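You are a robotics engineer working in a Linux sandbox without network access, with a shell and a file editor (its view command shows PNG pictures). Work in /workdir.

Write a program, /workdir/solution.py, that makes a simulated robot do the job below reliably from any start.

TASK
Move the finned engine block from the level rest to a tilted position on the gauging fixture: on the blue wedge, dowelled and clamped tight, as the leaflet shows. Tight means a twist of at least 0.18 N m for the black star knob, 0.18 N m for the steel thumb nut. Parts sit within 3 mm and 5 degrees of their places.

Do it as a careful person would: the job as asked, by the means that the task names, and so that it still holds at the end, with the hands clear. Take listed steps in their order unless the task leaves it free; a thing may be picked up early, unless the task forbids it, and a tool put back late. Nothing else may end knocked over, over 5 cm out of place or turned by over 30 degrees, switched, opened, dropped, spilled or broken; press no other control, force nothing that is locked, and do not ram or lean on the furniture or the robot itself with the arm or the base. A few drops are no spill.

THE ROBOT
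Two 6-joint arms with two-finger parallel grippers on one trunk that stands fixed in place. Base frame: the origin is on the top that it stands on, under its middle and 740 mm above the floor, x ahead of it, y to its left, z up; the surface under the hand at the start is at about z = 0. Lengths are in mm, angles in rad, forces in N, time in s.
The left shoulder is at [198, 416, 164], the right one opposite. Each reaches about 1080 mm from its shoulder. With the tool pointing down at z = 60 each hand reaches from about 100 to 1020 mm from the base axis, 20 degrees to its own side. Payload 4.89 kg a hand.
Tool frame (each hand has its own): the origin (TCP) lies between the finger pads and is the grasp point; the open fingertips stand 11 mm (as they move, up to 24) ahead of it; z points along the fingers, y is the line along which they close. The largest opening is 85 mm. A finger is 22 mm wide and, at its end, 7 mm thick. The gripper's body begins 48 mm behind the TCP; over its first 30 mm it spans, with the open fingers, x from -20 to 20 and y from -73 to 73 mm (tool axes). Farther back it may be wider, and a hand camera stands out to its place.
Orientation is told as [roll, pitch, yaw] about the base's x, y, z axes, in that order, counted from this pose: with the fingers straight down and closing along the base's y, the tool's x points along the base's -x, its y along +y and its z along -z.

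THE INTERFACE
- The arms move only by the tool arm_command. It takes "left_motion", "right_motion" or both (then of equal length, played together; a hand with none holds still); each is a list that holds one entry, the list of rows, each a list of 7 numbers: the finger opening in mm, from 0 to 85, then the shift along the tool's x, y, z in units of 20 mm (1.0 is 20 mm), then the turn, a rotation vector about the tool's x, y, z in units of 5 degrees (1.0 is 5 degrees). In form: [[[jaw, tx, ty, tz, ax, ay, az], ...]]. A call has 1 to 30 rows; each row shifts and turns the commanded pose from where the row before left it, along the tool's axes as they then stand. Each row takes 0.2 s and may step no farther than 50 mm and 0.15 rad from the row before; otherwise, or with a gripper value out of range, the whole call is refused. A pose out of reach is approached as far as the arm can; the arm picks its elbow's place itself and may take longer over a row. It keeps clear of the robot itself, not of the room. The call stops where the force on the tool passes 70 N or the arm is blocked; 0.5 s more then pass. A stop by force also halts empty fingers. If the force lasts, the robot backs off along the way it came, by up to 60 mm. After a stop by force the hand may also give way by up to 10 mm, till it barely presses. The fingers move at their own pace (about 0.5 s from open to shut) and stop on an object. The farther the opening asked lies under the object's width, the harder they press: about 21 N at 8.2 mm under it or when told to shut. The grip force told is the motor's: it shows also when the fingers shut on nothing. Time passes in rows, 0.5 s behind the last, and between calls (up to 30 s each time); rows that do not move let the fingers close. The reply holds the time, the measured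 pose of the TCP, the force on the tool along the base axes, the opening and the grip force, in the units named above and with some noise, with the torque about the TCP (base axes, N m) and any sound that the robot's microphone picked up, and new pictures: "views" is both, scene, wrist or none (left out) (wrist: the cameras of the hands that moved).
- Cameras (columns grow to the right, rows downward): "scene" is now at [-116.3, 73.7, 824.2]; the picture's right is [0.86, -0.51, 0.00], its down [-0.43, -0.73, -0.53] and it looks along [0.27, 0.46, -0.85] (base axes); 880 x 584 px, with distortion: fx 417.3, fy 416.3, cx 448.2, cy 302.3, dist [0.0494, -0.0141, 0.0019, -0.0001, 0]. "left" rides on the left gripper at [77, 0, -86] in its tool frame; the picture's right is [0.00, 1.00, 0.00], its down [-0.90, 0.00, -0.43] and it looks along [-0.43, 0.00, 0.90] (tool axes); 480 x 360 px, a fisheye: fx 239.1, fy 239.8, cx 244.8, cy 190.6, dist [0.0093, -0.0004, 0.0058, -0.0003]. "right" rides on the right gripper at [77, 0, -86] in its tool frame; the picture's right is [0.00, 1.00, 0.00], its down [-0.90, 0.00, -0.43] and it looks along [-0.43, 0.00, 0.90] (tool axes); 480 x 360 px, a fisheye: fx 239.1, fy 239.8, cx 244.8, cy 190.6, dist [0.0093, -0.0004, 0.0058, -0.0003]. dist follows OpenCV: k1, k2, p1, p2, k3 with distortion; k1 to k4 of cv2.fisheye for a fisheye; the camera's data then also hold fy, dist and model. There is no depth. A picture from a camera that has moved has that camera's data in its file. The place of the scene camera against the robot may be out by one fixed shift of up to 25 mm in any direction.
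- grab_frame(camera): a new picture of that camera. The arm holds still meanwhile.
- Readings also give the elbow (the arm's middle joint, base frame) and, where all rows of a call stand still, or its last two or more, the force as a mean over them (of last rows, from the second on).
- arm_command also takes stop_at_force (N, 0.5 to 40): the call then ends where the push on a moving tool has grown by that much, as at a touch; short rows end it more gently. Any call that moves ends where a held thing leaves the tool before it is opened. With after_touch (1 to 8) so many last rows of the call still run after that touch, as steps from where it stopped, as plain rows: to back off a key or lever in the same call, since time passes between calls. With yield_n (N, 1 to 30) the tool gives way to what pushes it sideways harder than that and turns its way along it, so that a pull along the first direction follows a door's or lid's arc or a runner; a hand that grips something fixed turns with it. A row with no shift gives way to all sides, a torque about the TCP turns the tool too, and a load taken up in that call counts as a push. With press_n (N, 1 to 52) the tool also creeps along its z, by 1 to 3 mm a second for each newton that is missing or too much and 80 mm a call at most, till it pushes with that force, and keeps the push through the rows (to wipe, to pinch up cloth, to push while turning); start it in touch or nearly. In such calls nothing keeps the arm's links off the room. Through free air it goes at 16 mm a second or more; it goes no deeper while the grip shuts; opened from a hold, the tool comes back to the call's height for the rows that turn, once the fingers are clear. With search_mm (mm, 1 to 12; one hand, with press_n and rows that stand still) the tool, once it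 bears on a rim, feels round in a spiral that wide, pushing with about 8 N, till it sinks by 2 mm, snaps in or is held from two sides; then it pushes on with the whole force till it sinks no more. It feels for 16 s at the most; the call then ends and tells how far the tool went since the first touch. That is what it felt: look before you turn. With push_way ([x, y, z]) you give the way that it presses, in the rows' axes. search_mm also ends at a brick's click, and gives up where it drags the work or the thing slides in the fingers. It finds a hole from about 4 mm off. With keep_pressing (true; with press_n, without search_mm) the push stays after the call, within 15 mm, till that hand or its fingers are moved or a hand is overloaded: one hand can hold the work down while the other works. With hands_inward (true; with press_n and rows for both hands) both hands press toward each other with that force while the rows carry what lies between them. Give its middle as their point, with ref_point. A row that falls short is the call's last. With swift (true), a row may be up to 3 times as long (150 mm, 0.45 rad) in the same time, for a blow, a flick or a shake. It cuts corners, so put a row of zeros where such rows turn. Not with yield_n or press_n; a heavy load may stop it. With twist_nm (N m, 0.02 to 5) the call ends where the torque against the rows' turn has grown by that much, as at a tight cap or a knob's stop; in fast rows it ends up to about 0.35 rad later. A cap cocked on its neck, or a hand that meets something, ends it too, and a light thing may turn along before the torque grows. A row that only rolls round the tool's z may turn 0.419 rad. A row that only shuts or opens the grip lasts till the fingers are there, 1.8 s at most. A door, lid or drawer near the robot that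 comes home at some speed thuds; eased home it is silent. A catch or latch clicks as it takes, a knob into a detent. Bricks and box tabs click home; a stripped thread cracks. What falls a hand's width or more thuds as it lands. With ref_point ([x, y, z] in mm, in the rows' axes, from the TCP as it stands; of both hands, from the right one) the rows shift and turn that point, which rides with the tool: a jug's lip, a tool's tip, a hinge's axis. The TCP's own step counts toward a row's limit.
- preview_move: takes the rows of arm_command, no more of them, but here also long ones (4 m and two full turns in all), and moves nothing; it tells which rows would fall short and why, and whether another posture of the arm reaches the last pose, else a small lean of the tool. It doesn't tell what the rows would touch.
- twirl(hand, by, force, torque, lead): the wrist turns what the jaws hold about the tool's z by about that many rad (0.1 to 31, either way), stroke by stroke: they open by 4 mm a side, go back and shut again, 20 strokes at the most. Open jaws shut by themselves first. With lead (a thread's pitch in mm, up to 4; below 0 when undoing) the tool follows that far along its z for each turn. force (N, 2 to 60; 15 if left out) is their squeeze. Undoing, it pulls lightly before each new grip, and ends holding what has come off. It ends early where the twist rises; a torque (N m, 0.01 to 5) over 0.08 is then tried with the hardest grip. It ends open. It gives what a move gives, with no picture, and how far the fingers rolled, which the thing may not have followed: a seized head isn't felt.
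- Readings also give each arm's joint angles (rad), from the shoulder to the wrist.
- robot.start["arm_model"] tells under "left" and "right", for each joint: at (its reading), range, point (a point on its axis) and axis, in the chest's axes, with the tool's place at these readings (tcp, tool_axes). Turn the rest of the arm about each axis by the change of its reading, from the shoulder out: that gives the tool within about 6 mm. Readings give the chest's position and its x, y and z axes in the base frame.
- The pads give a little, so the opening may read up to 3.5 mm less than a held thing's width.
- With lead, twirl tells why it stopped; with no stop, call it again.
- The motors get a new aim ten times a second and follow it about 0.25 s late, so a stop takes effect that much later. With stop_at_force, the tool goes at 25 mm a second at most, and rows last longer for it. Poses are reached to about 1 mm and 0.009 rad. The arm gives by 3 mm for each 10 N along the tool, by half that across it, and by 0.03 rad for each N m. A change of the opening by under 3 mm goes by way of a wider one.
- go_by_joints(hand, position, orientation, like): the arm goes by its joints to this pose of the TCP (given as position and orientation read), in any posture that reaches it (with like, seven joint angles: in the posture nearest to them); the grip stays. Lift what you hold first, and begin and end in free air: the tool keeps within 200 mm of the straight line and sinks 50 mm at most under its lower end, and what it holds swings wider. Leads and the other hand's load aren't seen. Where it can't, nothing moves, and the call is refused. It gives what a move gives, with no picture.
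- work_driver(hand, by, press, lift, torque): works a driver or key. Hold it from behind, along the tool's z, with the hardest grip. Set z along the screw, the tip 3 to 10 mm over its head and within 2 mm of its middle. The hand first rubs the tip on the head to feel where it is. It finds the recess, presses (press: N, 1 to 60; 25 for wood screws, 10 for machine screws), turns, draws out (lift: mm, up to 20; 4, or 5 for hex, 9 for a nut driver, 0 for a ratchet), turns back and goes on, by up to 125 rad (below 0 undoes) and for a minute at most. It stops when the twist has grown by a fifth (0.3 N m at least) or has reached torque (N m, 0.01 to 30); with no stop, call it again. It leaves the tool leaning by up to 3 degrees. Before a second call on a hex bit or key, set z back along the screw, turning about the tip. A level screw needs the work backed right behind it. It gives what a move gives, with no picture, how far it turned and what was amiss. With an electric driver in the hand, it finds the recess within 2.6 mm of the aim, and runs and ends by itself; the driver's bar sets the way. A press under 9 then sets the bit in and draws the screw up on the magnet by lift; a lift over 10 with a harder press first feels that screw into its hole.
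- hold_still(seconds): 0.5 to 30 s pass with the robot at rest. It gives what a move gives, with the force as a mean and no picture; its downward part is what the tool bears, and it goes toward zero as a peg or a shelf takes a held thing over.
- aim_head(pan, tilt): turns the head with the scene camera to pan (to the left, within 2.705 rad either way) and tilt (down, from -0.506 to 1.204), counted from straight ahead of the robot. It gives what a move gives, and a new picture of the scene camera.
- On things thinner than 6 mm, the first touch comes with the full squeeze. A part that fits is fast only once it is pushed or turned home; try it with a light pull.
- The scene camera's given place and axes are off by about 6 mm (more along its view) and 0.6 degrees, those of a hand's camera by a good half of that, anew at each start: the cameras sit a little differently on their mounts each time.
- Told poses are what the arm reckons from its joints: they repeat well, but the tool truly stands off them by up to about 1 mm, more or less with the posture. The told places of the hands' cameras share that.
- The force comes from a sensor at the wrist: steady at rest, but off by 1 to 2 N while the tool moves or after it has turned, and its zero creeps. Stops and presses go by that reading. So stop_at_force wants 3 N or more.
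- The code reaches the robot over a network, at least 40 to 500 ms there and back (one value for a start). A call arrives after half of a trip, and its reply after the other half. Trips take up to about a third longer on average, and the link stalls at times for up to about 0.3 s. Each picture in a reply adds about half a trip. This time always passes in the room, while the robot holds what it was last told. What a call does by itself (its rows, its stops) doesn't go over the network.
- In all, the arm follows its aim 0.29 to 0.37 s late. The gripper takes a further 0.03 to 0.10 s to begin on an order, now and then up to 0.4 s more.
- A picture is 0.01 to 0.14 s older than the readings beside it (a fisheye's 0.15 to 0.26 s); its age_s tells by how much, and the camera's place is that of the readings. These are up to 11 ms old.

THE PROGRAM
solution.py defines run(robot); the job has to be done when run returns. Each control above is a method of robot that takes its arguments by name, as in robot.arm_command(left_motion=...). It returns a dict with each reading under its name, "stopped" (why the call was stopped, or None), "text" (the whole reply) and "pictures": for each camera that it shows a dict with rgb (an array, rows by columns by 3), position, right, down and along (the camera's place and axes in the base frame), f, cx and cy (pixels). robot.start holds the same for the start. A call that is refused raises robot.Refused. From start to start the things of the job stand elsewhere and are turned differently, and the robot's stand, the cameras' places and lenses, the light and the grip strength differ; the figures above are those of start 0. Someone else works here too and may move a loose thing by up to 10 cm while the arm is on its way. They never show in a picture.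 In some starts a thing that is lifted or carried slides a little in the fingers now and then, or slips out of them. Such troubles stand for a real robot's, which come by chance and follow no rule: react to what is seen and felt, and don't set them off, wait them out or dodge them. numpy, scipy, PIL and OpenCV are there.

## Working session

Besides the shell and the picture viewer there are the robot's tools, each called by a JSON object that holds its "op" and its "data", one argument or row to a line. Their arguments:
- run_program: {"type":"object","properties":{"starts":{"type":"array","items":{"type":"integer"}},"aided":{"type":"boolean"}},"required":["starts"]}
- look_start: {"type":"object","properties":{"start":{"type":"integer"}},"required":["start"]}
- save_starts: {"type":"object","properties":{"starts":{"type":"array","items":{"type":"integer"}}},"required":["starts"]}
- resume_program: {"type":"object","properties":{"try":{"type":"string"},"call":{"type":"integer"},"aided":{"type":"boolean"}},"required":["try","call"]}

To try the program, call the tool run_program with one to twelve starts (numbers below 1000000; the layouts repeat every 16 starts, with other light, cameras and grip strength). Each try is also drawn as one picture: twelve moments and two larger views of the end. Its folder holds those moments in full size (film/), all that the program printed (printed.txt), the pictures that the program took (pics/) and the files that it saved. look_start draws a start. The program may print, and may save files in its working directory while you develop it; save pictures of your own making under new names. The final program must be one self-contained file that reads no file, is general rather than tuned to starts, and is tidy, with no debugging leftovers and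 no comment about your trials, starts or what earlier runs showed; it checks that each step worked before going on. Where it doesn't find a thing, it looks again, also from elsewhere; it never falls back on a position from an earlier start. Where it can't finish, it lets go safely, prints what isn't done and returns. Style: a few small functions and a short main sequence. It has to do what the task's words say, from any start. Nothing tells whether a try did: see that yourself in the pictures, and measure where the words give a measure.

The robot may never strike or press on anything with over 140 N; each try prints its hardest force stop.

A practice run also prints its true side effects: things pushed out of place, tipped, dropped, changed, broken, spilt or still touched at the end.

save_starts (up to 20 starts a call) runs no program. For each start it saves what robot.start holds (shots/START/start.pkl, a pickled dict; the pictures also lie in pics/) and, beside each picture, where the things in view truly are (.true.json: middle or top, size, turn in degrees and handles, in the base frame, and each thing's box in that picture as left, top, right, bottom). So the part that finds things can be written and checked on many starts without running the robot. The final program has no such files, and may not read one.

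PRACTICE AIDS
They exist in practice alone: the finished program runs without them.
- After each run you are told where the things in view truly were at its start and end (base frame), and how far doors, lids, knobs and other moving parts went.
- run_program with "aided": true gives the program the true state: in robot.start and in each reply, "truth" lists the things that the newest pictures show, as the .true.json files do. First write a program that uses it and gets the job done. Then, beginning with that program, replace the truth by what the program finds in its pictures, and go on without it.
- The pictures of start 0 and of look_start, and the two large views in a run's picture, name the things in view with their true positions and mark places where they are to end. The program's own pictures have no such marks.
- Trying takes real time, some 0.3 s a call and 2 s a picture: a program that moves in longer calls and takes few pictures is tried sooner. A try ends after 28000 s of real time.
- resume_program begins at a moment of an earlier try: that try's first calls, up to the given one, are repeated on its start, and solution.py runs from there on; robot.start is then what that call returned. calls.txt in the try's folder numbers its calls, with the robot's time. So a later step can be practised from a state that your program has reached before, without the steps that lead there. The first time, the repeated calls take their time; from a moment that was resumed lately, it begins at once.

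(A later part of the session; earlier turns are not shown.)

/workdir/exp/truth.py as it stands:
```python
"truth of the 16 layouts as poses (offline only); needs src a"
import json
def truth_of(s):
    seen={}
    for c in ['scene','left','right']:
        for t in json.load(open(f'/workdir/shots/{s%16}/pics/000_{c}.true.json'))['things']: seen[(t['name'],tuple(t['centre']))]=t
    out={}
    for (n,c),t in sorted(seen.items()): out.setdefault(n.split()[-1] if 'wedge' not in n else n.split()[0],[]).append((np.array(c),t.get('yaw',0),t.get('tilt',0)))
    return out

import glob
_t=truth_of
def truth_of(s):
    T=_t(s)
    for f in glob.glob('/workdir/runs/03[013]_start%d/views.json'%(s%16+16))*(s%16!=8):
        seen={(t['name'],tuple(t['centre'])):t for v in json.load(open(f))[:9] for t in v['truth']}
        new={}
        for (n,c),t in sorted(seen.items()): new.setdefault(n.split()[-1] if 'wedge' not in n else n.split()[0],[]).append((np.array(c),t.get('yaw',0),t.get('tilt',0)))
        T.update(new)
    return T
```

```bash
cd /workdir; cat src/a_shapes.py src/d_parts.py
```

```text
"""Set the finned engine block up on the blue wedge of the gauging fixture.

Lengths are in mm and angles in degrees, but for joint angles (rad). Poses are 4 x 4 matrices.
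"""
from contextlib import suppress
from copy import copy
from dataclasses import dataclass, field
from itertools import product

import cv2
import numpy as np
from numpy.linalg import inv, norm
from scipy.ndimage import distance_transform_edt, map_coordinates
from scipy.spatial.transform import Rotation

# ---------------------------------------------------------------- poses

EYE = np.eye(4)
DOWN = np.diag([-1.0, 1.0, -1.0, 1.0])
UP = np.array([0.0, 0.0, 1.0])


class Trouble(Exception):
    """A step did not work."""


def frame(x=0, y=0, z=0, rx=0, ry=0, rz=0):
    """The pose with this shift and this rotation vector."""
    pose = np.eye(4)
    pose[:3, :3] = Rotation.from_rotvec([rx, ry, rz], degrees=True).as_matrix()
    pose[:3, 3] = x, y, z
    return pose


def numbers(pose):
    """The shift and rotation vector of a pose."""
    return np.r_[pose[:3, 3], Rotation.from_matrix(pose[:3, :3]).as_rotvec(degrees=True)]


def put(pose, points):
    return points @ pose[..., :3, :3].swapaxes(-1, -2) + pose[..., None, :3, 3]


def unit(vectors):
    return vectors / (norm(vectors, axis=-1, keepdims=True) + 1e-12)


def angle(a, b):
    return np.degrees(np.arccos(np.clip(unit(a) @ unit(b), -1, 1)))


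def shifted(pose, shift):
    return frame(*shift) @ pose


def line(start, end, mm=20, degrees=6):
    """Evenly spaced poses from just after start up to end."""
    step = numbers(inv(start) @ end)
    count = int(max(norm(step[:3]) / mm, norm(step[3:]) / degrees)) + 1
    return np.array([start @ frame(*step * k / count) for k in range(1, count + 1)])


# ---------------------------------------------------------------- shapes

def ring(radius, z, x=0, y=0, corners=20):
    turn = np.linspace(0, 2 * np.pi, corners, endpoint=False)
    radius = radius * 2 / (1 + np.cos(np.pi / corners))
    return np.c_[x + radius * np.cos(turn), y + radius * np.sin(turn), np.full(corners, z)]


def oblong(x0, x1, half, z, y=0):
    return np.array([[x0, y - half, z], [x1, y - half, z], [x1, y + half, z], [x0, y + half, z]], float)


class Shape:
    """Convex solids, and points on the edges that a camera sees of them."""

    def __init__(self):
        self.solids, self.corners = [], []
        self.edges = np.zeros((0, 14))

    def edge(self, a, b, normal, other, sharp):
        """Each row: a point, its tangent, the two faces' normals, whether it shows off the outline, and its weight."""
        count = max(1, round(norm(b - a) / 3))
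        points = a + (b - a) * (np.arange(count)[:, None] + 0.5) / count
        rest = np.tile(np.r_[unit(b - a), normal, other, sharp, norm(b - a) / count / 3], (count, 1))
        self.edges = np.vstack([self.edges, np.c_[points, rest]])

    def mark(self, outline, at=EYE, facing=1):
        """A hole's rim or a label's border on a face that looks along z."""
        outline, normal = put(at, outline), facing * at[:3, 2]
        for a, b in zip(outline, np.roll(outline, -1, 0)):
            self.edge(a, b, normal, normal, True)

    def solid(self, low, high, at=EYE, rims="ss", sides=True):
        """The solid between two anticlockwise outlines; each rim is sharp (s), rounded (r) or unseen (-)."""
        low, high = put(at, low), put(at, high)
        walls = unit(np.cross(np.roll(low, -1, 0) - low, high - low))
        lids = [sign * unit(np.cross(o[1] - o[0], o[2] - o[1])) for sign, o in ((-1, low), (1, high))]
        normals = np.vstack([walls, *lids])
        self.solids.append(np.c_[normals, -(normals * np.vstack([low, low[0], high[0]])).sum(1)])
        self.corners.append(np.vstack([low, high]))
        for i, wall in enumerate(walls):
            for outline, lid, rim in zip((low, high), lids, rims):
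                if rim != "-":
                    self.edge(outline[i], outline[(i + 1) % len(low)], wall, lid, rim == "s")
            if sides:
                self.edge(low[i], high[i], wall, walls[i - 1], wall @ walls[i - 1] < 0.7)

    def box(self, x0, x1, half, z0, z1, **how):
        self.solid(oblong(x0, x1, half, z0), oblong(x0, x1, half, z1), **how)

    def drum(self, radius, z0, z1, x=0, y=0, **how):
        self.solid(ring(radius, z0, x, y), ring(radius, z1, x, y), **how)

    def pin(self, radius, z0, z1, tip_radius, z2, x=0, at=EYE):
        self.drum(radius, z0, z1, x, at=at, rims="sr")
        self.solid(ring(radius, z1, x), ring(tip_radius, z2, x), at, rims="-s")

    def middle(self):
        corners = np.vstack(self.corners)
        return (corners.min(0) + corners.max(0)) / 2

    def balls(self, pose):
        points = put(pose, self.edges[::4, :3])
        return np.c_[points, np.ones(len(points))]

    def distance(self, points, within):
        """How far points are from the solids at least, told only up to `within`."""
        result = np.full(len(points), float(within))
        for planes, corners in zip(self.solids, self.corners):
            outside = norm(points - np.clip(points, corners.min(0), corners.max(0)), axis=1)
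            near = outside < result
            gap = (points[near] @ planes[:, :3].T + planes[:, 3]).max(1)
            result[near] = np.minimum(result[near], np.maximum(gap, outside[near]))
        return result


PLATE_TOP, PAD_TOP, STUD_X, STUD_TOP = 16, 24, 160, 37
FACE = frame(70, 0, 44, ry=20)
DOWEL_X, LONG_STUD, BLOCK_TOP = 39, 99.5, 78
DOWEL_LEAN = 1  # Loose in their holes, the dowels' tips hang this far downhill.


def fixture_shape():
    """The origin is on the table under the TILT pin; x runs toward the stud."""
    shape = Shape()
    shape.box(-180, 220, 60, 0, PLATE_TOP - 1.5, rims="-r")
    shape.box(-178.5, 218.5, 58.5, 0, PLATE_TOP, rims="--", sides=False)
    shape.box(-155, -55, 28, PLATE_TOP, PAD_TOP)
    shape.pin(6, PLATE_TOP, 29.5, 3, 36)
    shape.pin(4, PLATE_TOP, STUD_TOP - 1, 3, STUD_TOP, STUD_X)
    for x in (-66, -144):
        shape.pin(6, PAD_TOP, 31.5, 3, 38, x)
    for x in (-166, 206):
        for y in (-46, 46):
            shape.mark(ring(8, PLATE_TOP + 1, x, y))
            shape.drum(6, PLATE_TOP, PLATE_TOP + 6, x, y, rims="--", sides=False)
    shape.mark(oblong(44.3, 95, 6.3, PLATE_TOP, -45.8))
    shape.mark(oblong(-127.7, -80.7, 6.3, PLATE_TOP, -45.8))
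    return shape


def wedge_shape(face):
    """The origin is at the foot of the large hole; x runs toward the small one."""
    shape = Shape()
    shape.box(-12.5, 176, 28, 0, 8)
    shape.box(-54, 54, 28, -14, 0, at=face, rims="rs")
    shape.solid(oblong(16, 107, 28, 8), put(face, oblong(-53, 53, 28, -14)), rims="--", sides=False)
    shape.pin(4, 0, LONG_STUD - 1, 3, LONG_STUD, at=face)
    shape.mark(ring(6.4, 8))
    shape.mark(ring(4.5, 8, STUD_X))
    for x in (-DOWEL_X, DOWEL_X):
        shape.mark(ring(6.3, 0, x), face)
    return shape


def block_shape():
    shape = Shape()
    quarter = np.radians(np.linspace(0, 90, 5))
    corner = np.c_[17.2 + 10.6 * np.cos(quarter), 17.2 + 10.6 * np.sin(quarter), 0 * quarter]
    fin = np.vstack([put(frame(rz=turn), corner) for turn in range(0, 360, 90)])
    shape.box(-50, 50, 28, 0, 10)
    shape.box(-27.5, 27.5, 24.5, 10, 36)
    shape.solid(fin + 39 * UP, fin + BLOCK_TOP * UP, rims="-s")
    shape.mark(ring(19.4, BLOCK_TOP))
    shape.mark(ring(19.4, 0), facing=-1)
    for side in (-1, 1):
        shape.mark(ring(6.4, 10, side * DOWEL_X))
        shape.mark(ring(6.4, 0, side * DOWEL_X), facing=-1)
        shape.mark(ring(7.6, 27), frame(z=23.5, rx=90 * side))
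        for y in (-20.6, 20.6):
            shape.mark(ring(2.4, BLOCK_TOP, side * 20.6, y, 10))
    return shape


def collar_shape(boss, shoulder, radius, height, hole):
    """A bored round on a boss, as the thumb nut and the clamp disc are."""
    shape = Shape()
    shape.drum(boss, 0, shoulder, rims="s-")
    shape.drum(radius, shoulder, height)
    shape.mark(ring(hole, height))
    shape.mark(ring(hole, 0), facing=-1)
    return shape


def knob_shape():
    shape = Shape()
    star = ring(1, 0, corners=24) * np.tile([16.6, 18, 20.1, 18], 6)[:, None]
    shape.drum(9.5, 0, 12, rims="s-")
    shape.solid(0.93 * star + 12 * UP, star + 22.2 * UP, rims="sr")
    shape.solid(star + 22.2 * UP, 0.88 * star + 25.4 * UP, rims="-s")
    shape.mark(ring(4, 0), facing=-1)
    return shape


def dowel_shape(radius=5.65, tip=4.5, x=0, y=0):
    shape = Shape()
    shape.drum(radius, 3, 33, x, y, rims="rr")
    shape.solid(ring(radius, 33, x, y), ring(tip, 36, x, y), rims="-s")
    shape.solid(ring(tip, 0, x, y), ring(radius, 3, x, y), rims="s-")
    return shape


def holder_shape():
    shape = Shape()
    shape.box(-45, 45, 17, 0, 16)
    for x in (-23, 23):
        shape.mark(ring(6.4, 16, x))
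    return shape


def leaflet_shape():
    shape = Shape()
    shape.solid(oblong(-96, 96, 210, 0), oblong(43, 47, 210, 265))
    return shape


# ---------------------------------------------------------------- the parts and their grips

GREY, BRASS, BLUE, RED = range(4)
ROUND = [frame(rz=turn) for turn in range(0, 360, 15)]
HALF_TURN = [EYE, frame(rz=180)]
LEANS = (0, 10, -10, 20, -20, 30, -30, 40, -40, 50, -50)


@dataclass(eq=False)
class Kind:
    """A sort of thing.

    It covers a circle `core` wide however it lies. `rests` are its ways to lie on a level surface, upright first;
    `props` are other tilts at which it may lean on something, and `stages` the poses to leave it in, if not its rests.
    `turns` leave it the same and `spins` are the yaws at which it looks different. `width` lies between
    the fingers, `sink` is how far it slides onto its seat, and `thread` how far it is then screwed down,
    with the fingertips `finger_height` over the seat. `grips` lists (cost, tool pose) for each width.
    """
    name: str
    shape: Shape
    colour: int = GREY
    core: float = 40
    rests: tuple = (EYE,)
    props: tuple = ()
    stages: tuple = ()
    turns: tuple = (EYE,)
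    spins: tuple = (0,)
    width: float = 0
    sink: float = 0
    thread: float = 0
    finger_height: float = 0
    grips: dict = field(default_factory=dict)

    def looks(self, pose):
        """The shape that pictures show: a lying dowel mirrors the bench in its sides, and only its top gleams."""
        return dowel_shape(2.7, 1.2, *4.5 * pose[2, :2]) if self is DOWEL and abs(pose[2, 2]) < 0.5 else self.shape

    def doubt(self):
        """By how much a wrong pose may happen to fit a picture better than the right one."""
        return 0.06 if self.core > 20 else 0.18

    def settle(self, guesses, leaning, views, others):
        """The pose that best fits the pictures, and its share; one as high and as sloped as a guess is preferred."""
        views = [view.without(others[1:]) for view in views]
        guesses = [guess @ frame(rz=spin) for guess in guesses
                   for spin in (self.spins if guess[2, 2] ** 2 > 0.8 and self.thread else [0])]
        results = [fit(self.looks(guess), guess, views, (4, 4, 0.5, 0.1, 0.1, 8), others) for guess in guesses]
        for start in [pose for pose, _ in results] + list(leaning):
            pose, share = fit(self.looks(start), start, views, (4, 4, 4, 6, 6, 6), others)
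            sunk = max(0, -put(pose, self.shape.edges[:, :3])[:, 2].min() - 1.5)
            results.append((pose, share - self.doubt() - 0.08 * sunk))
        return max(results, key=lambda one: one[1])

    def add_grips(self, axis, low, reach, leans=LEANS, cost=0, width=None):
        """Add grips that close along the y of `axis` and lean about it.

        The pads end `low` up its z and reach at most `reach` across it.
        """
        width = width or self.width
        for lean in leans:
            half = 11 * np.sqrt(2) * np.sin(np.radians(45 + abs(lean)))
            pad = axis @ frame(np.sign(lean) * max(0, half - reach), 0, low + half, ry=lean)
            tool = pad @ DOWN @ frame(z=11 - fingertip(width))
            self.grips.setdefault(width, []).append((cost + (lean / 18) ** 2 + (lean < 0), tool))


@dataclass(eq=False)
class Part:
    """A thing, with its last known pose in the base frame; `seat` is its place in its support's frame.

    `guesses` are the poses to try first in pictures. In the fingers, `held` is its pose in the tool's frame.
    """
    kind: Kind
    support: "Part" = None
    seat: np.ndarray = None
    pose: np.ndarray = None
    held: np.ndarray = None
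    guesses: list = field(default_factory=list)
    fitted: bool = False
    tight: bool = False


def resting(shape, **turn):
    """The pose in which a shape, so turned, stands on the plane with its middle over the origin."""
    pose = frame(**turn) @ frame(*-shape.middle())
    return frame(z=-put(pose, np.vstack(shape.corners))[:, 2].min()) @ pose


def round_kind(name, shape, tilts, turns=ROUND, **facts):
    props = [tilt for tilt in range(25, max(tilts), 22) if abs(np.array(tilts) - tilt).min() > 10]
    return Kind(name, shape, rests=[resting(shape, ry=tilt) for tilt in tilts], props=props, turns=turns, **facts)


FIXTURE = Kind("fixture", fixture_shape())
LEAFLET = Kind("leaflet", leaflet_shape())
HOLDER = Kind("dowel holder", holder_shape(), core=20, spins=range(0, 180, 6))
RED_WEDGE = Kind("red wedge", wedge_shape(frame(70, 0, 36, ry=10)), RED, rests=(frame(-82),), spins=range(0, 360, 4))
WEDGE = Kind("blue wedge", wedge_shape(FACE), BLUE, rests=(frame(-82),), spins=range(0, 360, 4), width=8, sink=21)
NUT = round_kind("thumb nut", collar_shape(9, 5.6, 13.9, 18, 4.15), (0, 49, 90, 180),
                 core=10, width=29, sink=13, thread=8, finger_height=4)
DISC = round_kind("clamp disc", collar_shape(18.5, 6.4, 24.6, 15, 4.35), (0, 90, 180),
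                  colour=BRASS, core=10, width=49.5, sink=26.5)
KNOB = round_kind("star knob", knob_shape(), (0, 53.4, 90, 180), ROUND[::4],
                  core=16, spins=(0, 20, 40), width=38, sink=11.5, thread=8, finger_height=13)
DOWEL = round_kind("dowel", dowel_shape(), (0, 90), ROUND + [frame(z=36, rx=180) @ turn for turn in ROUND],
                   core=4, width=12, sink=12)
BLOCK = Kind("engine block", block_shape(), turns=HALF_TURN, spins=range(0, 180, 6), width=55.6, sink=LONG_STUD)
BLOCK.rests = [resting(BLOCK.shape, **turn) for turn in ({}, {"rx": 90}, {"ry": 108}, {"rx": 180})]
# The disc would roll on its rim; left a little short of that, it tips upright.
DISC.stages = [resting(DISC.shape, ry=tilt) for tilt in (0, 77, 180)]
PLAINEST = [WEDGE, RED_WEDGE, DISC, BLOCK, HOLDER, NUT, KNOB, DOWEL]

for quarter in (90, -90):
    WEDGE.add_grips(FACE @ frame(rz=quarter), 51, 16, (20, -20, 30, -30))
for quarter in (0, 90):
    BLOCK.add_grips(frame(rz=quarter), 42, 16, LEANS + (60, -60, 70, -70, 90, -90, 110, -110, 125, -125))
BLOCK.add_grips(frame(z=BLOCK_TOP, rx=180), 58, 16, LEANS + (60, -60), cost=9)
DOWEL.add_grips(EYE, 21, 16)
DOWEL.add_grips(EYE, 14, 3.5, (50, -50, 60, -60, 70, -70, 90, -90))
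KNOB.add_grips(frame(rz=90), 11, 12)
for collar, low, reach, top in ((NUT, 5.5, 11, 18), (DISC, 7, 16, 15), (KNOB, 11, 12, 25.4)):
    collar.add_grips(EYE, low, reach, cost=3 * (collar is KNOB))
    collar.add_grips(EYE, low - 4, 11, (70, -70, 90, -90))
    collar.add_grips(frame(z=top, rx=180), 1, reach, cost=9)
for small, length in ((NUT, 18), (KNOB, 25.4), (DOWEL, 36)):
    for aside, low in product((0, -6, 6), (-3.5, -1)):
        end_to_end = frame(z=length / 2, ry=-90) @ frame(0, aside, rz=-90)
        small.add_grips(end_to_end, low, 16, [0], abs(aside) / 4 + low / 2, length)
```

```bash
cd /workdir; cat runs/047_start118/printed.txt | tail -20; grep -o "hardest press[^N]*N" runs/*/log.txt | sort | uniq -c | head -20; cat exp/debug.py; cat exp/dry.py | head -60
```

```text
Looking again, as the fingers missed the thumb nut.
Looking again, as the left hand was stopped on its way: stopped in row 8 (left hand): the held thing left the tool; the commanded pose is now the measured one.
Looking again, as the thumb nut did not come along: stopped in row 4 (left hand): the arm was blocked (upper arm on something outside); the commanded pose is now the measured one.
Looking again, as the left hand was stopped on its way: stopped in row 3 (left hand): the arm was blocked (upper arm on something outside); the commanded pose is now the measured one.
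Looking again, as the left hand was stopped on its way: stopped in row 5 (left hand): the arm was blocked (upper arm on something outside); the commanded pose is now the measured one.
The thumb nut is tight: it takes 0.43 N m.
Looking again, as the left hand was stopped on its way: stopped in row 13 (left hand): the held thing left the tool; the commanded pose is now the measured one.
Looking again, as the dowel has slipped out of the fingers.
Looking again, as the star knob did not come along: stopped in row 7 (left hand): the held thing left the tool; the commanded pose is now the measured one.
The star knob is tight: it takes 0.37 N m.
The block is set up on the blue wedge, dowelled and clamped tight.
      1 runs/043_start22/log.txt:hardest press of base, trunk or arm so far: 39 N
      1 runs/047_start118/log.txt:hardest press of base, trunk or arm so far: 292 N
      2 runs/047_start118/log.txt:hardest press of base, trunk or arm so far: 294 N


import time
T0 = time.time()
np.set_printoptions(suppress=True, precision=2, linewidth=220)
LOG = open('log.txt', 'w')
CALLS = [0]
SHOWN = []
RECORD = open('record.pkl', 'wb')
def log(*a): print(*a, file=LOG, flush=True)
def told(kind, pose): return np.r_[centre(kind.shape, pose), np.degrees(np.arctan2(pose[1, 0], pose[0, 0])), angle(pose[:3, 2], UP)].round(1)
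def now(h):
    r = h.reply; s = h.side
    return 'c%d t%.0f r%.0f F%s jaw %.1f %s %s' % (CALLS[0], r['t'], time.time() - T0, np.array(r[s + '_ft_force']).round(1), h.opening, (h.stopped or '')[:90], r.get('sound') or '')
def said(h): return ' '.join(l for l in h.reply['text'].splitlines() if not l.startswith(('left_', 'right_', 'chest', 'head', 't:')))[:300]
def show(tag, views, kind, pose, things=(), **more):
    import pickle
    names = {id(k.shape): k.name for k in PLAINEST + [FIXTURE, LEAFLET]}
    pickle.dump(dict(tag=tag, kind=kind.name, pose=pose, call=CALLS[0], first=len(SHOWN) + 1, mount=View.mount, views=[(v.picture['position'], v.tcp, v.opening) for v in views],
                     things=[(names[id(s)], p) for s, p in things if id(s) in names], **more), RECORD); RECORD.flush()
    for v in views:
        im = cv2.resize(v.picture['rgb'], None, fx=2, fy=2, interpolation=cv2.INTER_CUBIC)
        for q in v.outline(kind.shape, pose, things)[1]: cv2.circle(im, tuple((2 * q + .5).round().astype(int)), 0, (255, 0, 255), -1)
        SHOWN.append(1)
        cv2.imwrite('v%03d_%s_%s.jpg' % (len(SHOWN), tag, kind.name.split()[-1]), im[:, :, ::-1], [cv2.IMWRITE_JPEG_QUALITY, 88])
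def watch(robot, bench):
    class Counted:
        def __getattr__(self, name):
            f = getattr(robot, name)
            if name in ('start', 'Refused'): return f
            def g(**k):
                r = f(**k); CALLS[0] += 1
                if r.get('sound'): log('    SOUND', r['sound'], 'c%d' % CALLS[0])
                return r
            return g
    bench.left.robot = bench.right.robot = Counted()
"kinematic dry run of the whole job (no vision, no physics): python3 exp/dry.py layout..."
exec(open('/workdir/exp/base.py').read()); exec(open('/workdir/exp/truth.py').read())
View.mount = CAM
import time
OUT=[]
def log(*a): OUT.append(' '.join(map(str,a)))
def show(*a,**k): pass
class Sim(Fake):
    Refused=ZeroDivisionError
    def __init__(s): super().__init__(); s.now=dict(s.start); s.t=0; s.calls=0
    def arm_command(s,**k):
        side='left' if 'left_motion' in k else 'right'; h=getattr(B,side); T=h.tcp; s.calls+=1
        for r in k[side+'_motion'][0]:
            assert k.get('swift') or (norm(r[1:4])*20<50 and (norm(r[4:])*5<8.59 or norm(r[4:6])<1e-6)),r
            T=T@frame(*np.array(r[1:4])*20,*np.array(r[4:])*5); s.t+=.2
        s.t+=.7; j=joints_for(h.mirrored(T)); assert np.isfinite(j).all()
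        s.now={**s.now,**readings(side,j,r[0] or WIDTH[0]),'stopped':None,side+'_moment':np.zeros(3),side+'_ft_force':np.zeros(3)}; return s.now
WIDTH=[0]
class NoView:
    def without(s,t): return s
Bench.view=lambda s:NoView()
def fit(shape,pose,*a,**k): return pose,.9
def settle(s,g,l,v,o): return g[0],.9
Bench.map_the_rest=lambda s:None
_take=take
def take(b,p,g,w,pose): WIDTH[0]=w; _take(b,p,g,w,pose)
Kind.settle=settle
def lower(hand,part,place,goal):
    hand.slide(shifted(goal@inv(part.held),place.up*part.kind.thread*place.is_seat)); o.append('%s%s'%(part.kind.name.split()[-1],'' if place.is_seat else '>R(%d,%d%s)'%(*goal[:2,3],'' if abs(goal[2,2])>.9 else ' lying'))+' '+'/'.join([l for l in OUT if l.startswith('grip')][-1].split()[-6:-1:2])); return True
Turner.stroke=lambda s:False
def proof(s): o.append('[%s o%d f%d s%d]'%(s.hand.side[0],s.offset,s.first,s.span)); return .4
Turner.proof=proof
def survey(s): s.sweep()
Bench.survey=survey
def scene(s):
    T=truth_of(s);B=Bench(Sim());c=T['blue'][0][0];f=frame(c[0]+25,c[1]+373,rz=-90);B.fixture.pose=f
    lf=T.get('leaflet',[(np.array([560,500,0]),-90,0)])[0];B.leaflet.pose=frame(*lf[0][:2],rz=lf[1]+90)
    B.parts[2].pose=f@frame(276,80);B.parts[3].pose=frame(*T['holder'][0][0][:2],rz=T['holder'][0][1]);B.job[0].pose=f@frame(276,-25)
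    for p,t in zip(B.job[1:],(T['nut'][0],*T['dowel'],T['block'][0],T['disc'][0],T['knob'][0])):
        rest=p.kind.rests[int(t[2]>80)];p.pose=frame(*t[0][:2],(t[0][2]-39 if p.kind is BLOCK and t[2]<80 else 0),rz=t[1])@rest
    for p in B.job: p.guesses=[p.pose]
    B.relief=Relief(np.where(CELLS[...,0]>f[0,3]+400,WALL,0.));return B
_look=Bench.look
def look(s,*a):
    v=_look(s,*a)
    if len(v)<2: o.append('(1view)')
    return v
Bench.look=look
if sys.argv[1:]:
  for s in map(int,sys.argv[1:]):
    B=scene(s);t0=time.time();o=[];OUT.clear()
    try: B.sweep(); work(B); B.park(B.left)
    except Trouble as e: o.append('!!!'+str(e))
    print(s,'%.0fs robot %.0fs'%(time.time()-t0,B.left.robot.t),' '.join(o),flush=True)
```

```bash
cd /workdir; cat src/g_skills.py src/h_main.py
```

```text
# ---------------------------------------------------------------- taking and leaving parts

SPREAD, BACK_OFF, HOVER = 16, 50, 15


@dataclass
class Place:
    """Poses in which a part may be left, and how far it is slid into them against `up`."""
    poses: np.ndarray
    up: np.ndarray
    sink: float
    is_seat: bool = False

    def allows(self, grips):
        """Only a part that is held from above can be measured well enough for its seat."""
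        return (grips[..., 2, 2] < -0.78) | (not self.is_seat)


def seat_for(bench, part):
    seat = bench.seat(part)
    return Place(seat @ np.array(ROUND if part.kind.thread else part.kind.turns), seat[:3, 2], part.kind.sink, True)


def free_spots(bench, part):
    """A few points on the bare bench, the roomiest and nearest to the fixture first."""
    lattice = np.s_[70::10, ::10]
    points = CELLS[lattice].reshape(-1, 3)
    merits = np.minimum(gaps_at(points + 8 * UP, bench.things(part)), FROM_FEET[lattice].ravel() - 50)
    merits -= 0.1 * norm(points - bench.fixture.pose[:3, 3], axis=1)
    merits -= 1000 * ~bench.in_reach(part, points + (-25, 25, 0))
    for _ in range(4):
        if merits.max() > -500:
            best = points[merits.argmax()]
            merits[norm(points - best, axis=1) < 100] = -np.inf
            yield best


def rests_for(bench, part):
    """Places on the bare bench: for the part upright, then for its other stages, where it can be righted later."""
    kind, things, places = part.kind, bench.things(part), []
    righting = np.array([turn @ grip for turn in HALF_TURN for _, grip in kind.grips[kind.width] if grip[2, 2] < -0.3])
    for rest, spot in product(kind.stages or kind.rests, free_spots(bench, part)):
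        poses = frame(*spot) @ np.array(ROUND[::2]) @ rest
        poses = poses[room_gap(carried(poses, kind.shape.balls(EYE)), things) > 20]
        if abs(rest[2, 2]) < 0.9:
            if not kind.stages:
                scores = roominess(bench.left, kind.width, poses[:, None] @ righting, things, 50 * UP)
                poses = poses[np.isfinite(scores).any(1)]
            poses = np.concatenate([poses @ turn for turn in HALF_TURN])
        places.append(Place(poses, UP, 20))
    return places


def roominess(hand, width, tools, things, lift):
    """How good each of an array of tool poses is to take or leave a part in; -inf where there is no room."""
    poses, wide = tools.reshape(-1, 4, 4), width + SPREAD
    scores = -0.3 * abs(np.nan_to_num(joints_for(poses)[:, 5]))
    backed, lifted = poses @ frame(z=-BACK_OFF), shifted(poses, lift)
    for moved, opening in ((poses, width), (poses, wide), (backed, wide), (lifted, width)):
        left = np.isfinite(scores)
        room = hand.leeway(moved[left], opening, things)
        scores[left] += np.where(room > 1, np.minimum(room, 12) / 4, -np.inf)
    return scores.reshape(tools.shape[:-2])


def way_out(bench, part):
    """How a part is lifted clear: along its seat's axis if it is on that, else straight up."""
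    seat = bench.seat(part)
    offset = (inv(seat) @ part.pose)[:3]
    on_axis = norm(offset[:2, 3]) < 8 and abs(offset[2, 2]) > 0.95
    return seat[:3, 2] * max(part.kind.sink + HOVER - offset[2, 3], 20) if on_axis else 50 * UP


def choose_grip(bench, part, places):
    """A grip, if any, to take the part by and leave it at the first place that allows; its width; the part's pose."""
    hand, kind, things = bench.left, part.kind, bench.things(part)
    turned, choices = part.pose @ np.array(kind.turns), []
    for width, listed in kind.grips.items():
        costs, grips = map(np.array, zip(*listed))
        tools = turned[:, None] @ grips
        taking = roominess(hand, width, tools, things, way_out(bench, part)) - costs
        for tool in bench.tried:
            taking -= 5 * (norm((tools - tool) * [30, 30, 30, 1], axis=(2, 3)) < 10)
        choices.append((width, grips, tools, taking))
    for place, (width, grips, tools, taking) in product(places, choices):
        usable, leaving = np.isfinite(taking).any(0) & place.allows(grips), np.full(len(grips), -np.inf)
        scores = roominess(hand, width, place.poses[:, None] @ grips[usable], things, place.up * (place.sink + HOVER))
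        leaving[usable] = scores.max(0, initial=-np.inf)
        best = bench.best_way(tools.reshape(-1, 4, 4) @ frame(z=-BACK_OFF), (taking + leaving).ravel(), width + SPREAD)
        if best is not None:
            turn, grip = divmod(best, len(grips))
            log("grip", kind.name, "seat" if place.is_seat else "rest%.0f" % angle(place.poses[0][:3, 2], UP), "w%.0f take %.1f leave %.1f lean %.0f" % (width, taking[turn, grip], leaving[grip], angle(grips[grip][:3, 2], -UP)), usable.sum())  #D
            return grips[grip], width, turned[turn]


def take(bench, part, grip, width, pose):
    """Look once more from just before the part, close the fingers on it and lift it."""
    hand, kind, lift = bench.left, part.kind, way_out(bench, part)
    hand.set_jaw(width + SPREAD)
    bench.travel(hand, pose @ grip @ frame(z=-BACK_OFF))
    view = bench.view()
    before = pose  #D
    pose, share = fit(kind.looks(pose), pose, [view], (1.5, 1.5, 0.2, 0.1, 0.1, 1), bench.things(part))
    log("take", kind.name, "%.2f" % share, numbers(inv(before) @ pose), now(hand))  #D
    show("take", [view], kind, pose, before=before, things=bench.things(part))  #D
    tool = pose @ grip
    bench.tried.append(tool)
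    if share < 0.3:
        raise Trouble(f"the {kind.name} has been moved")
    if not (hand.slide(tool, stop_at_force=10) and hand.slide(tool)):
        raise Trouble(f"the hand met something on its way to the {kind.name}")
    hand.set_jaw(0)
    log("  shut", numbers(inv(tool) @ hand.tcp), now(hand))  #D
    if abs(hand.opening - width) > 5:
        hand.set_jaw(width + SPREAD)
        bench.doubted.append(centre(kind.shape, pose))
        raise Trouble(f"the fingers missed the {kind.name}")
    part.held = inv(grip @ frame(*numbers(inv(tool) @ hand.tcp) * [1, 0, 1, 0, 1, 0]))
    part.guesses, part.fitted, bench.tried = bench.on_seat(part), False, []
    bench.unsettle(part)
    if not hand.slide(shifted(hand.tcp, lift), 8):
        raise Trouble(f"the {kind.name} did not come along: {hand.stopped}")


def check_hold(bench, part, view, misses):
    """Measure how the part lies in the fingers; tells whether it was seen there.

    It may have sunk, or have swung, which takes plainer proof unless it has struck something. A dowel shows no swing.
    """
    hand, kind, things = bench.left, part.kind, bench.things()
    if not hand.holds():
        raise Trouble(f"the {kind.name} has slipped out of the fingers")
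    x, _, z = -UP @ hand.tcp[:3, :3]
    pads = hand.tcp @ frame(z=fingertip(hand.opening) - 11, ry=np.degrees(np.arctan2(x, z)))
    last, views = hand.tcp @ part.held, [view.without(things[1:])]
    results = [fit(kind.looks(last), last, views, (0.4, 0.3, 0.3, 0.3, 0.3, 2), things, pads, (3, 2, 1.5))]
    for sunk, swung in product((1, 5), [0] if kind is DOWEL else (0, 8, -8)):
        guess = pads @ frame(z=sunk, ry=swung) @ inv(pads) @ last
        pose, share = fit(kind.looks(last), guess, views, (0.4, 0.3, 3, 0.3, 6 if swung else 0.3, 2), things, pads)
        results.append((pose, share - (0.12 + 0.2 * bool(swung)) / (1 + misses)))
    pose, share = max(results, key=lambda one: one[1])
    log("  hold", np.array([one[1] for one in results]), numbers(inv(pads) @ pose @ inv(hand.tcp @ part.held) @ pads), now(hand))  #D
    show("hold", [view], kind, pose, held=part.held, things=bench.things())  #D
    if share > 0.25:
        part.held = inv(hand.tcp) @ pose
    return share > 0.25


def choose_goal(bench, part, places):
    """The first place that the part can be left at as it is held, and a roomy pose there that needs little turning."""
    hand = bench.left
    for place in filter(lambda place: place.allows(part.held), places):
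        tools, lift = place.poses @ inv(part.held), place.up * (place.sink + HOVER)
        scores = roominess(hand, hand.opening, tools, bench.things(), lift)
        scores += [3 * is_near(hand.tcp, hover) for hover in shifted(tools, lift)]
        best = bench.best_way(shifted(tools, lift), scores, hand.opening, part.kind.shape.balls(part.held))
        if best is not None:
            return place, place.poses[best]
    raise Trouble(f"there is no room to leave the {part.kind.name}")


def is_near(pose, other):
    step = numbers(inv(pose) @ other)
    return norm(step[:3]) < 10 and norm(step[3:]) < 5


def lower(hand, part, place, goal):
    """Slide the held part down into its place, feeling for the hole if need be; tells whether it got there."""
    tool, thread = goal @ inv(part.held), part.kind.thread * place.is_seat

    def height():
        return (hand.tcp - tool)[:3, 3] @ place.up - thread

    def miss():  #D
        return np.r_[((hand.tcp @ part.held - goal)[:3, 3]) @ place.poses[0][:3, :3], numbers(inv(goal) @ hand.tcp @ part.held)[3:]]  #D
    for _ in range(2):
        hand.slide(shifted(tool, place.up * min(place.sink + 4, 31)), stop_at_force=8)
    log("  over", miss(), now(hand))  #D
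    hand.slide(shifted(tool, place.up * (thread - (4 if place.is_seat else 15))), 4, stop_at_force=5)
    log("  touch %.1f" % height(), miss(), now(hand))  #D
    if place.is_seat and hand.holds():
        for _ in range(5):
            before = height()
            hand.press(place.up, 6)
            log("  press %.1f" % height(), miss(), now(hand))  #D
            if not 1.5 < height() < before - 1.5:
                break
        if height() > 1.5:
            hand.press(place.up, 10, search_mm=4)
            log("  search %.1f" % height(), miss(), now(hand), said(hand))  #D
    return hand.holds() and (-5 < height() < 2.5 or not place.is_seat)


def leave(bench, part, places):
    """Carry the held part to the first of the places that will take it, and let go of it there."""
    hand, kind, misses = bench.left, part.kind, 0
    for _ in range(12):
        view = bench.view()
        sure = check_hold(bench, part, view, misses)
        may_seat = sure and misses < 2 and all(other.fitted for other in bench.before(part))
        place, goal = choose_goal(bench, part, [place for place in places if may_seat or not place.is_seat])
        hover = shifted(goal @ inv(part.held), place.up * (place.sink + HOVER))
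        if not is_near(hand.tcp, hover):
            bench.travel(hand, hover, kind.shape.balls(part.held))
            continue
        if place.is_seat:
            support = bench.seat(part.support)
            others = [*bench.things(part.support), (kind.shape, hand.tcp @ part.held)]
            seen, _ = fit(part.support.kind.shape, support, [view], (0.9, 0.9, 0.3, 0.03, 0.03, 0.2), others,
                          frame(*goal[:3, 3]), (3, 2, 1.5))
            log("  local %.2f" % _, numbers(inv(place.poses[0]) @ seen @ inv(support) @ place.poses[0]))  #D
            s2, share = fit(FIXTURE.shape, bench.fixture.pose, [view], (0.9, 0.9, 0.3, 0.03, 0.03, 0.2), [*bench.things(bench.fixture), others[-1]], frame(*goal[:3, 3]), (3, 2, 1.5))  #D
            log("  fixtu %.2f" % share, numbers(inv(place.poses[0]) @ s2 @ inv(bench.fixture.pose) @ place.poses[0]))  #D
            show("local", [view], part.support.kind, seen, things=others)  #D
            goal = seen @ inv(support) @ goal
        if lower(hand, part, place, goal):
            part.pose, part.held, bench.drop = hand.tcp @ part.held, None, None
            part.guesses = [goal @ frame(z=kind.thread * place.is_seat)]
            hand.set_jaw(hand.opening + SPREAD - 4)
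            hand.slide(hand.tcp @ frame(z=-BACK_OFF))
            return
        misses += 1
        bench.unsettle(part)
        hand.slide(hover, 8)
    raise Trouble(f"the {kind.name} could not be put down")


def pushes(bench, hand, part):
    """The ways to push a part along with one fingertip, as (merit, opening, first tool pose, shift)."""
    kind, things, middle = part.kind, bench.things(part), centre(part.kind.shape, part.pose)
    points = put(part.pose, kind.shape.edges[:, :3]) - middle
    slants = np.array([tilt @ turn @ DOWN for tilt in (EYE, *tilts(15), *tilts(30), *tilts(45)) for turn in ROUND[::6]])
    slants[:, 2, 3] = points[:, 2].min() + 3 + abs(slants[:, 2, :2]) @ (11, 3.5)
    for way, length in product(ROUND, (40, 70, 110)):
        ahead, reach = way[:3, 0], points @ way[:3, 0]
        track = middle + np.outer(np.linspace(0, length + reach.max(), 30), ahead)
        end = middle + length * ahead
        merit = min(gaps_at(end[None] + 30 * UP, things)[0], (norm(end[:2] - FEET[0]) - 170) / 2, 50) - length / 20
        if gaps_at(track, things).min() < 3 or end[0] < 60:
            continue
        for opening, side in ((0, 0), (70, -38.5), (70, 38.5)):
            tools = frame(*middle + (reach.min() - 14) * ahead) @ way @ slants @ frame(0, side, -fingertip(opening))
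            room = np.min([hand.leeway(tools @ frame(z=-back), opening, bench.things()) for back in (0, BACK_OFF)], 0)
            for shift in np.outer(np.linspace(0, length + 8, length // 12 + 1)[1:], ahead):
                free = room > 0
                room[free] = np.minimum(room[free], hand.leeway(shifted(tools[free], shift), opening, things))
            if room.max() > 0:
                best = np.argmax(np.where(room > 0, np.minimum(room, 5) - 5 * tools[:, 2, 2], -np.inf))
                yield merit + 3 * min(room[best], 5), opening, tools[best], shift


def push_out(bench, part):
    """Push a part that can't be gripped where it lies toward more room, with the hand that does it best."""
    with suppress(Trouble):
        bench.park(bench.left)
    choices = [(*choice, hand) for hand in (bench.left, bench.right) for choice in pushes(bench, hand, part)]
    for _, opening, tool, shift, hand in sorted(choices, key=lambda choice: -choice[0])[:12]:
        if hand.route(tool @ frame(z=-BACK_OFF), opening, bench.things()) is not None:
            break
    else:
        raise Trouble(f"there is no room to take the {part.kind.name}")
    log("push", hand.side, part.kind.name, len(choices), "%.0f" % _, opening, numbers(tool @ DOWN), shift)  #D
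    hand.set_jaw(opening)
    bench.travel(hand, tool @ frame(z=-BACK_OFF))
    if not hand.slide(tool, stop_at_force=8):
        raise Trouble(f"the hand met something on its way to the {part.kind.name}")
    hand.slide(shifted(tool, shift), 3, stop_at_force=12)
    log("  pushed", (hand.tcp - tool)[:3, 3], now(hand))  #D
    part.pose = shifted(part.pose, (hand.tcp - tool)[:3, 3] - 8 * unit(shift))
    part.guesses = [part.pose]
    hand.slide(shifted(hand.tcp @ frame(z=-BACK_OFF), -5 * unit(shift)), stop_at_force=15)
    bench.park(bench.right)


def move(bench, part, places):
    """Carry the part to the first of the places that it can be brought to, or else push it where it can be gripped."""
    if choice := choose_grip(bench, part, places):
        take(bench, part, *choice)
        leave(bench, part, places)
    else:
        push_out(bench, part)


def let_go(bench):
    """Set down what is held, open the fingers and draw back."""
    for part in bench.job:
        if part.held is not None and bench.left.holds():
            try:
                return leave(bench, part, rests_for(bench, part))
            except Trouble:
                if bench.left.holds():
                    bench.left.slide(shifted(bench.left.tcp, -bench.left.tcp[2, 3] * UP), 10, stop_at_force=5)
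        if part.held is not None:
            part.held, bench.drop = None, bench.left.tcp[:3, 3]
    for hand in (bench.left, bench.right):
        if hand.jaw == 0:
            hand.set_jaw(hand.opening + SPREAD - 4)
        backs = np.array([hand.tcp @ frame(z=-BACK_OFF), shifted(hand.tcp, BACK_OFF * UP)])
        room = hand.leeway(backs, hand.opening, bench.things())
        if hand.tcp[2, 3] < 250 and room.max() > 0:
            hand.slide(backs[np.argmax(room > 0)], stop_at_force=15)


# ---------------------------------------------------------------- tightening

FINGER_ROOM = 11


class Turner:
    """A hand set along a stud, with the run of yaws over which it has room to turn the part on it clockwise."""

    def __init__(self, hand, kind, seat, things):
        self.hand, self.wide, self.drag = hand, kind.width + FINGER_ROOM, 0
        self.base = seat @ frame(z=kind.finger_height + fingertip(kind.width))
        choices, turns = [], np.arange(0, 720, 5)
        for self.offset in (0, 6):
            self.first = 0
            poses = np.array([self.at(turn) for turn in turns])
            free = np.min([hand.leeway(poses, opening, things) for opening in (kind.width, self.wide)], 0) > 1
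            entry = np.min([hand.leeway(poses @ frame(z=-back), self.wide, things) for back in (15, 30, BACK_OFF)], 0)
            for start in range(72):
                count = int(np.cumprod(free[start:start + 35]).sum())
                if count and entry[start:start + count].max() > 1:
                    way_in = entry[start:start + count].argmax()
                    roll = abs(joints_for(hand.mirrored(poses[start + count // 2]))[5])
                    merit = 5 * count - self.offset - roll
                    choices.append((merit, self.offset, turns[start], 5 * (count - 1), 5 * way_in))
        _, self.offset, self.first, self.span, self.entry = max(choices, default=(0, 0, 0, 0, 0))

    def at(self, turn, down=0):
        return self.base @ frame(z=-down, rz=-self.first - turn) @ DOWN @ frame(self.offset)

    def open_and_roll(self, turn):
        self.hand.set_jaw(self.wide)
        start = (numbers(inv(self.at(0)) @ self.hand.tcp)[5] + 90) % 360 - 90
        self.hand.play([self.at(step) for step in np.linspace(start, turn, int(abs(turn - start) / 8) + 2)])
        self.hand.slide(self.at(turn))

    def centre(self):
        """Shutting on the part draws the hand toward its middle. Rolling alone makes the wrist feel `drag`."""
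        idle = []
        for turn in (self.span, min(self.span, 90), 0):
            self.open_and_roll(turn)
            idle.append(self.hand.twist(self.base))
            self.hand.set_jaw(0)
            aim = self.at(turn)
            log("  centre %.2f idle %.2f" % ((inv(aim) @ self.hand.tcp)[1, 3], idle[-1]), now(self.hand))  #D
            if not self.hand.holds():
                raise Trouble("the fingers shut on nothing at the stud")
            self.base = shifted(self.base, aim[:3, 1] * (inv(aim) @ self.hand.tcp)[1, 3])
        self.drag = max(idle) - idle[-1]
        self.open_and_roll(0)

    def stroke(self):
        """Shut, turn, open and roll back in one call; tells whether the part turned freely."""
        turns = np.linspace(0, self.span, int(self.span / 23) + 2)
        forth = [self.at(turn, turn / 200) for turn in (*turns, self.span)]
        back = [self.at(turn) for turn in turns[::-1]]
        jaws = [self.wide] + [0] * len(forth) + [self.wide] * len(back)
        start = shifted(self.at(0), (self.hand.tcp - self.at(0))[:3, 3])
        free = self.hand.play([self.at(0), *forth, *back], jaws, start, twist_nm=0.16 + self.drag, swift=True)
        log("  stroke %.2f" % self.hand.twist(self.base), numbers(inv(self.at(0)) @ self.hand.tcp), now(self.hand))  #D
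        return free

    def proof(self):
        """Turn on in small steps, till the twist is ample or the fingers are past a corner; the most twist met."""
        self.open_and_roll(0)
        idle, most = self.hand.twist(self.base), -np.inf
        self.hand.set_jaw(0)
        twists = []  #D
        for turn in range(0, 36, 3):
            self.hand.play([self.at(turn + 3)], start=self.at(turn))
            most = max(most, self.hand.twist(self.base))
            twists.append(self.hand.twist(self.base))  #D
            if most > idle + 0.35:
                break
        self.hand.set_jaw(self.wide)
        log("  proof %.2f %.2f" % (idle, self.hand.twist(self.base)), np.array(twists), now(self.hand))  #D
        idle = max(idle, self.hand.twist(self.base))
        self.open_and_roll(0)
        return most - idle


def tighten(bench, part):
    """Screw the part down and prove its twist; tells whether it is tight."""
    kind, seat = part.kind, bench.seat(part)
    turner = Turner(bench.left, kind, seat, bench.things(part))
    if turner.span < 100:
        bench.park(bench.left)
        turner = max(turner, Turner(bench.right, kind, seat, bench.things(part)), key=lambda one: one.span)
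    hand, tight = turner.hand, False
    log("tighten", kind.name, hand.side, turner.offset, turner.first, turner.span, turner.entry)  #D
    if turner.span < 40:
        raise Trouble(f"there is no room to turn the {kind.name}")
    hand.set_jaw(turner.wide)
    bench.travel(hand, turner.at(turner.entry, -BACK_OFF))
    if not hand.slide(turner.at(turner.entry), stop_at_force=10):
        raise Trouble(f"the hand met something on its way to the {kind.name}")
    turner.centre()
    for _ in range(int(12 * 360 / turner.span)):
        if not turner.stroke():
            twist = turner.proof()
            tight = twist > 0.28 or (twist > 0.21 and turner.proof() > 0.21)
            if tight:
                print(f"The {kind.name} is tight: it takes {twist:.2f} N m.")
                break
    turner.open_and_roll(turner.entry)
    hand.slide(turner.at(turner.entry, -BACK_OFF))
    part.guesses = bench.on_seat(part)
    if hand is bench.right:
        bench.park(hand)
    return tight


# ---------------------------------------------------------------- the job

# Pictures that show too little can also leave a reckoning without data.
SETBACKS = (Trouble, ValueError, IndexError)


def height_over_seat(bench, part):
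    """How high the part stands over its seat; infinite if it is not square over it."""
    for seat in seat_for(bench, part).poses:
        offset = numbers(inv(seat) @ part.pose)
        if norm(offset[:2]) < 3 and offset[2] > -5 and norm(offset[3:5]) < 6 and abs(offset[5]) < 8:
            return offset[2]
    return np.inf


def is_beside_wedge(bench, part):
    """Whether the part lies on or beside the wedge's place."""
    points = put(inv(bench.seat(bench.job[0])) @ part.pose, part.kind.shape.edges[:, :3])
    return WEDGE.shape.distance(points, 99).min() < 45


def in_the_way(bench, loose):
    """A part that has to be set aside first, if any.

    That is one at the wedge's place before its turn, or one that the arm could not swing round to in its turn,
    or else what already keeps the arm from it.
    """
    for part in (part for part in loose if part.pose is not None):
        if is_beside_wedge(bench, part):
            if part.kind is not loose[0].kind:
                return part
        elif not bench.in_reach(part, [part.pose[:3, 3]])[0]:
            stack = [other for other in bench.job if other.kind in (BLOCK, DISC) and other.pose is not None]
            return next((other for other in stack[::-1] if is_beside_wedge(bench, other)), part)


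def install(bench, part):
    """Look at a part, and do what it still needs: carry it toward its seat, or screw it down there."""
    bench.inspect(part)
    height, thread = height_over_seat(bench, part), part.kind.thread
    if height < 3 and (part.tight or not thread):
        part.fitted = True
        log("FITTED", part.kind.name, now(bench.left))  #D
    elif thread and height < thread + 3:
        part.tight = tighten(bench, part)
    else:
        move(bench, part, [seat_for(bench, part), *rests_for(bench, part)])


def get_ready(bench):
    """Fold the arms up, and look over the bench till all the parts are found."""
    for hand in (bench.right, bench.left):
        hand.fold()
    for _ in range(3):
        try:
            bench.survey()
            if all(part.pose is not None for part in bench.job):
                return
        except SETBACKS as trouble:
            print(f"Looking again, as {trouble}.")
    if bench.fixture.pose is None:
        raise Trouble("the fixture is not found")


def work(bench):
    """Fit the parts in the leaflet's order; after any trouble, let go and look over the bench anew."""
    troubles = 0
    for _ in range(70):
        loose = [part for part in bench.job if not part.fitted]
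        if not loose:
            return
        try:
            if troubles:
                let_go(bench)
                bench.survey()
            if part := in_the_way(bench, loose):
                bench.inspect(part)
                move(bench, part, rests_for(bench, part))
            else:
                install(bench, loose[0])
            troubles = 0
        except SETBACKS as trouble:
            log("TROUBLE", trouble, now(bench.left), "" if isinstance(trouble, Trouble) else __import__("traceback").format_exc())  #D
            troubles += 1
            if troubles > 7:
                raise
            print(f"Looking again, as {trouble}.")
    raise Trouble("the parts would not go into their places")


def run(robot):
    bench = Bench(robot)
    watch(robot, bench)  #D
    try:
        get_ready(bench)
        work(bench)
        bench.park(bench.left)
        print("The block is set up on the blue wedge, dowelled and clamped tight.")
    except SETBACKS as trouble:
        undone = ", ".join(part.kind.name for part in bench.job if not part.fitted)
        print(f"Stopped, as {trouble}. Not done: {undone or 'taking the hand away'}.")
        with suppress(*SETBACKS):
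            let_go(bench)
            bench.park(bench.left)
```

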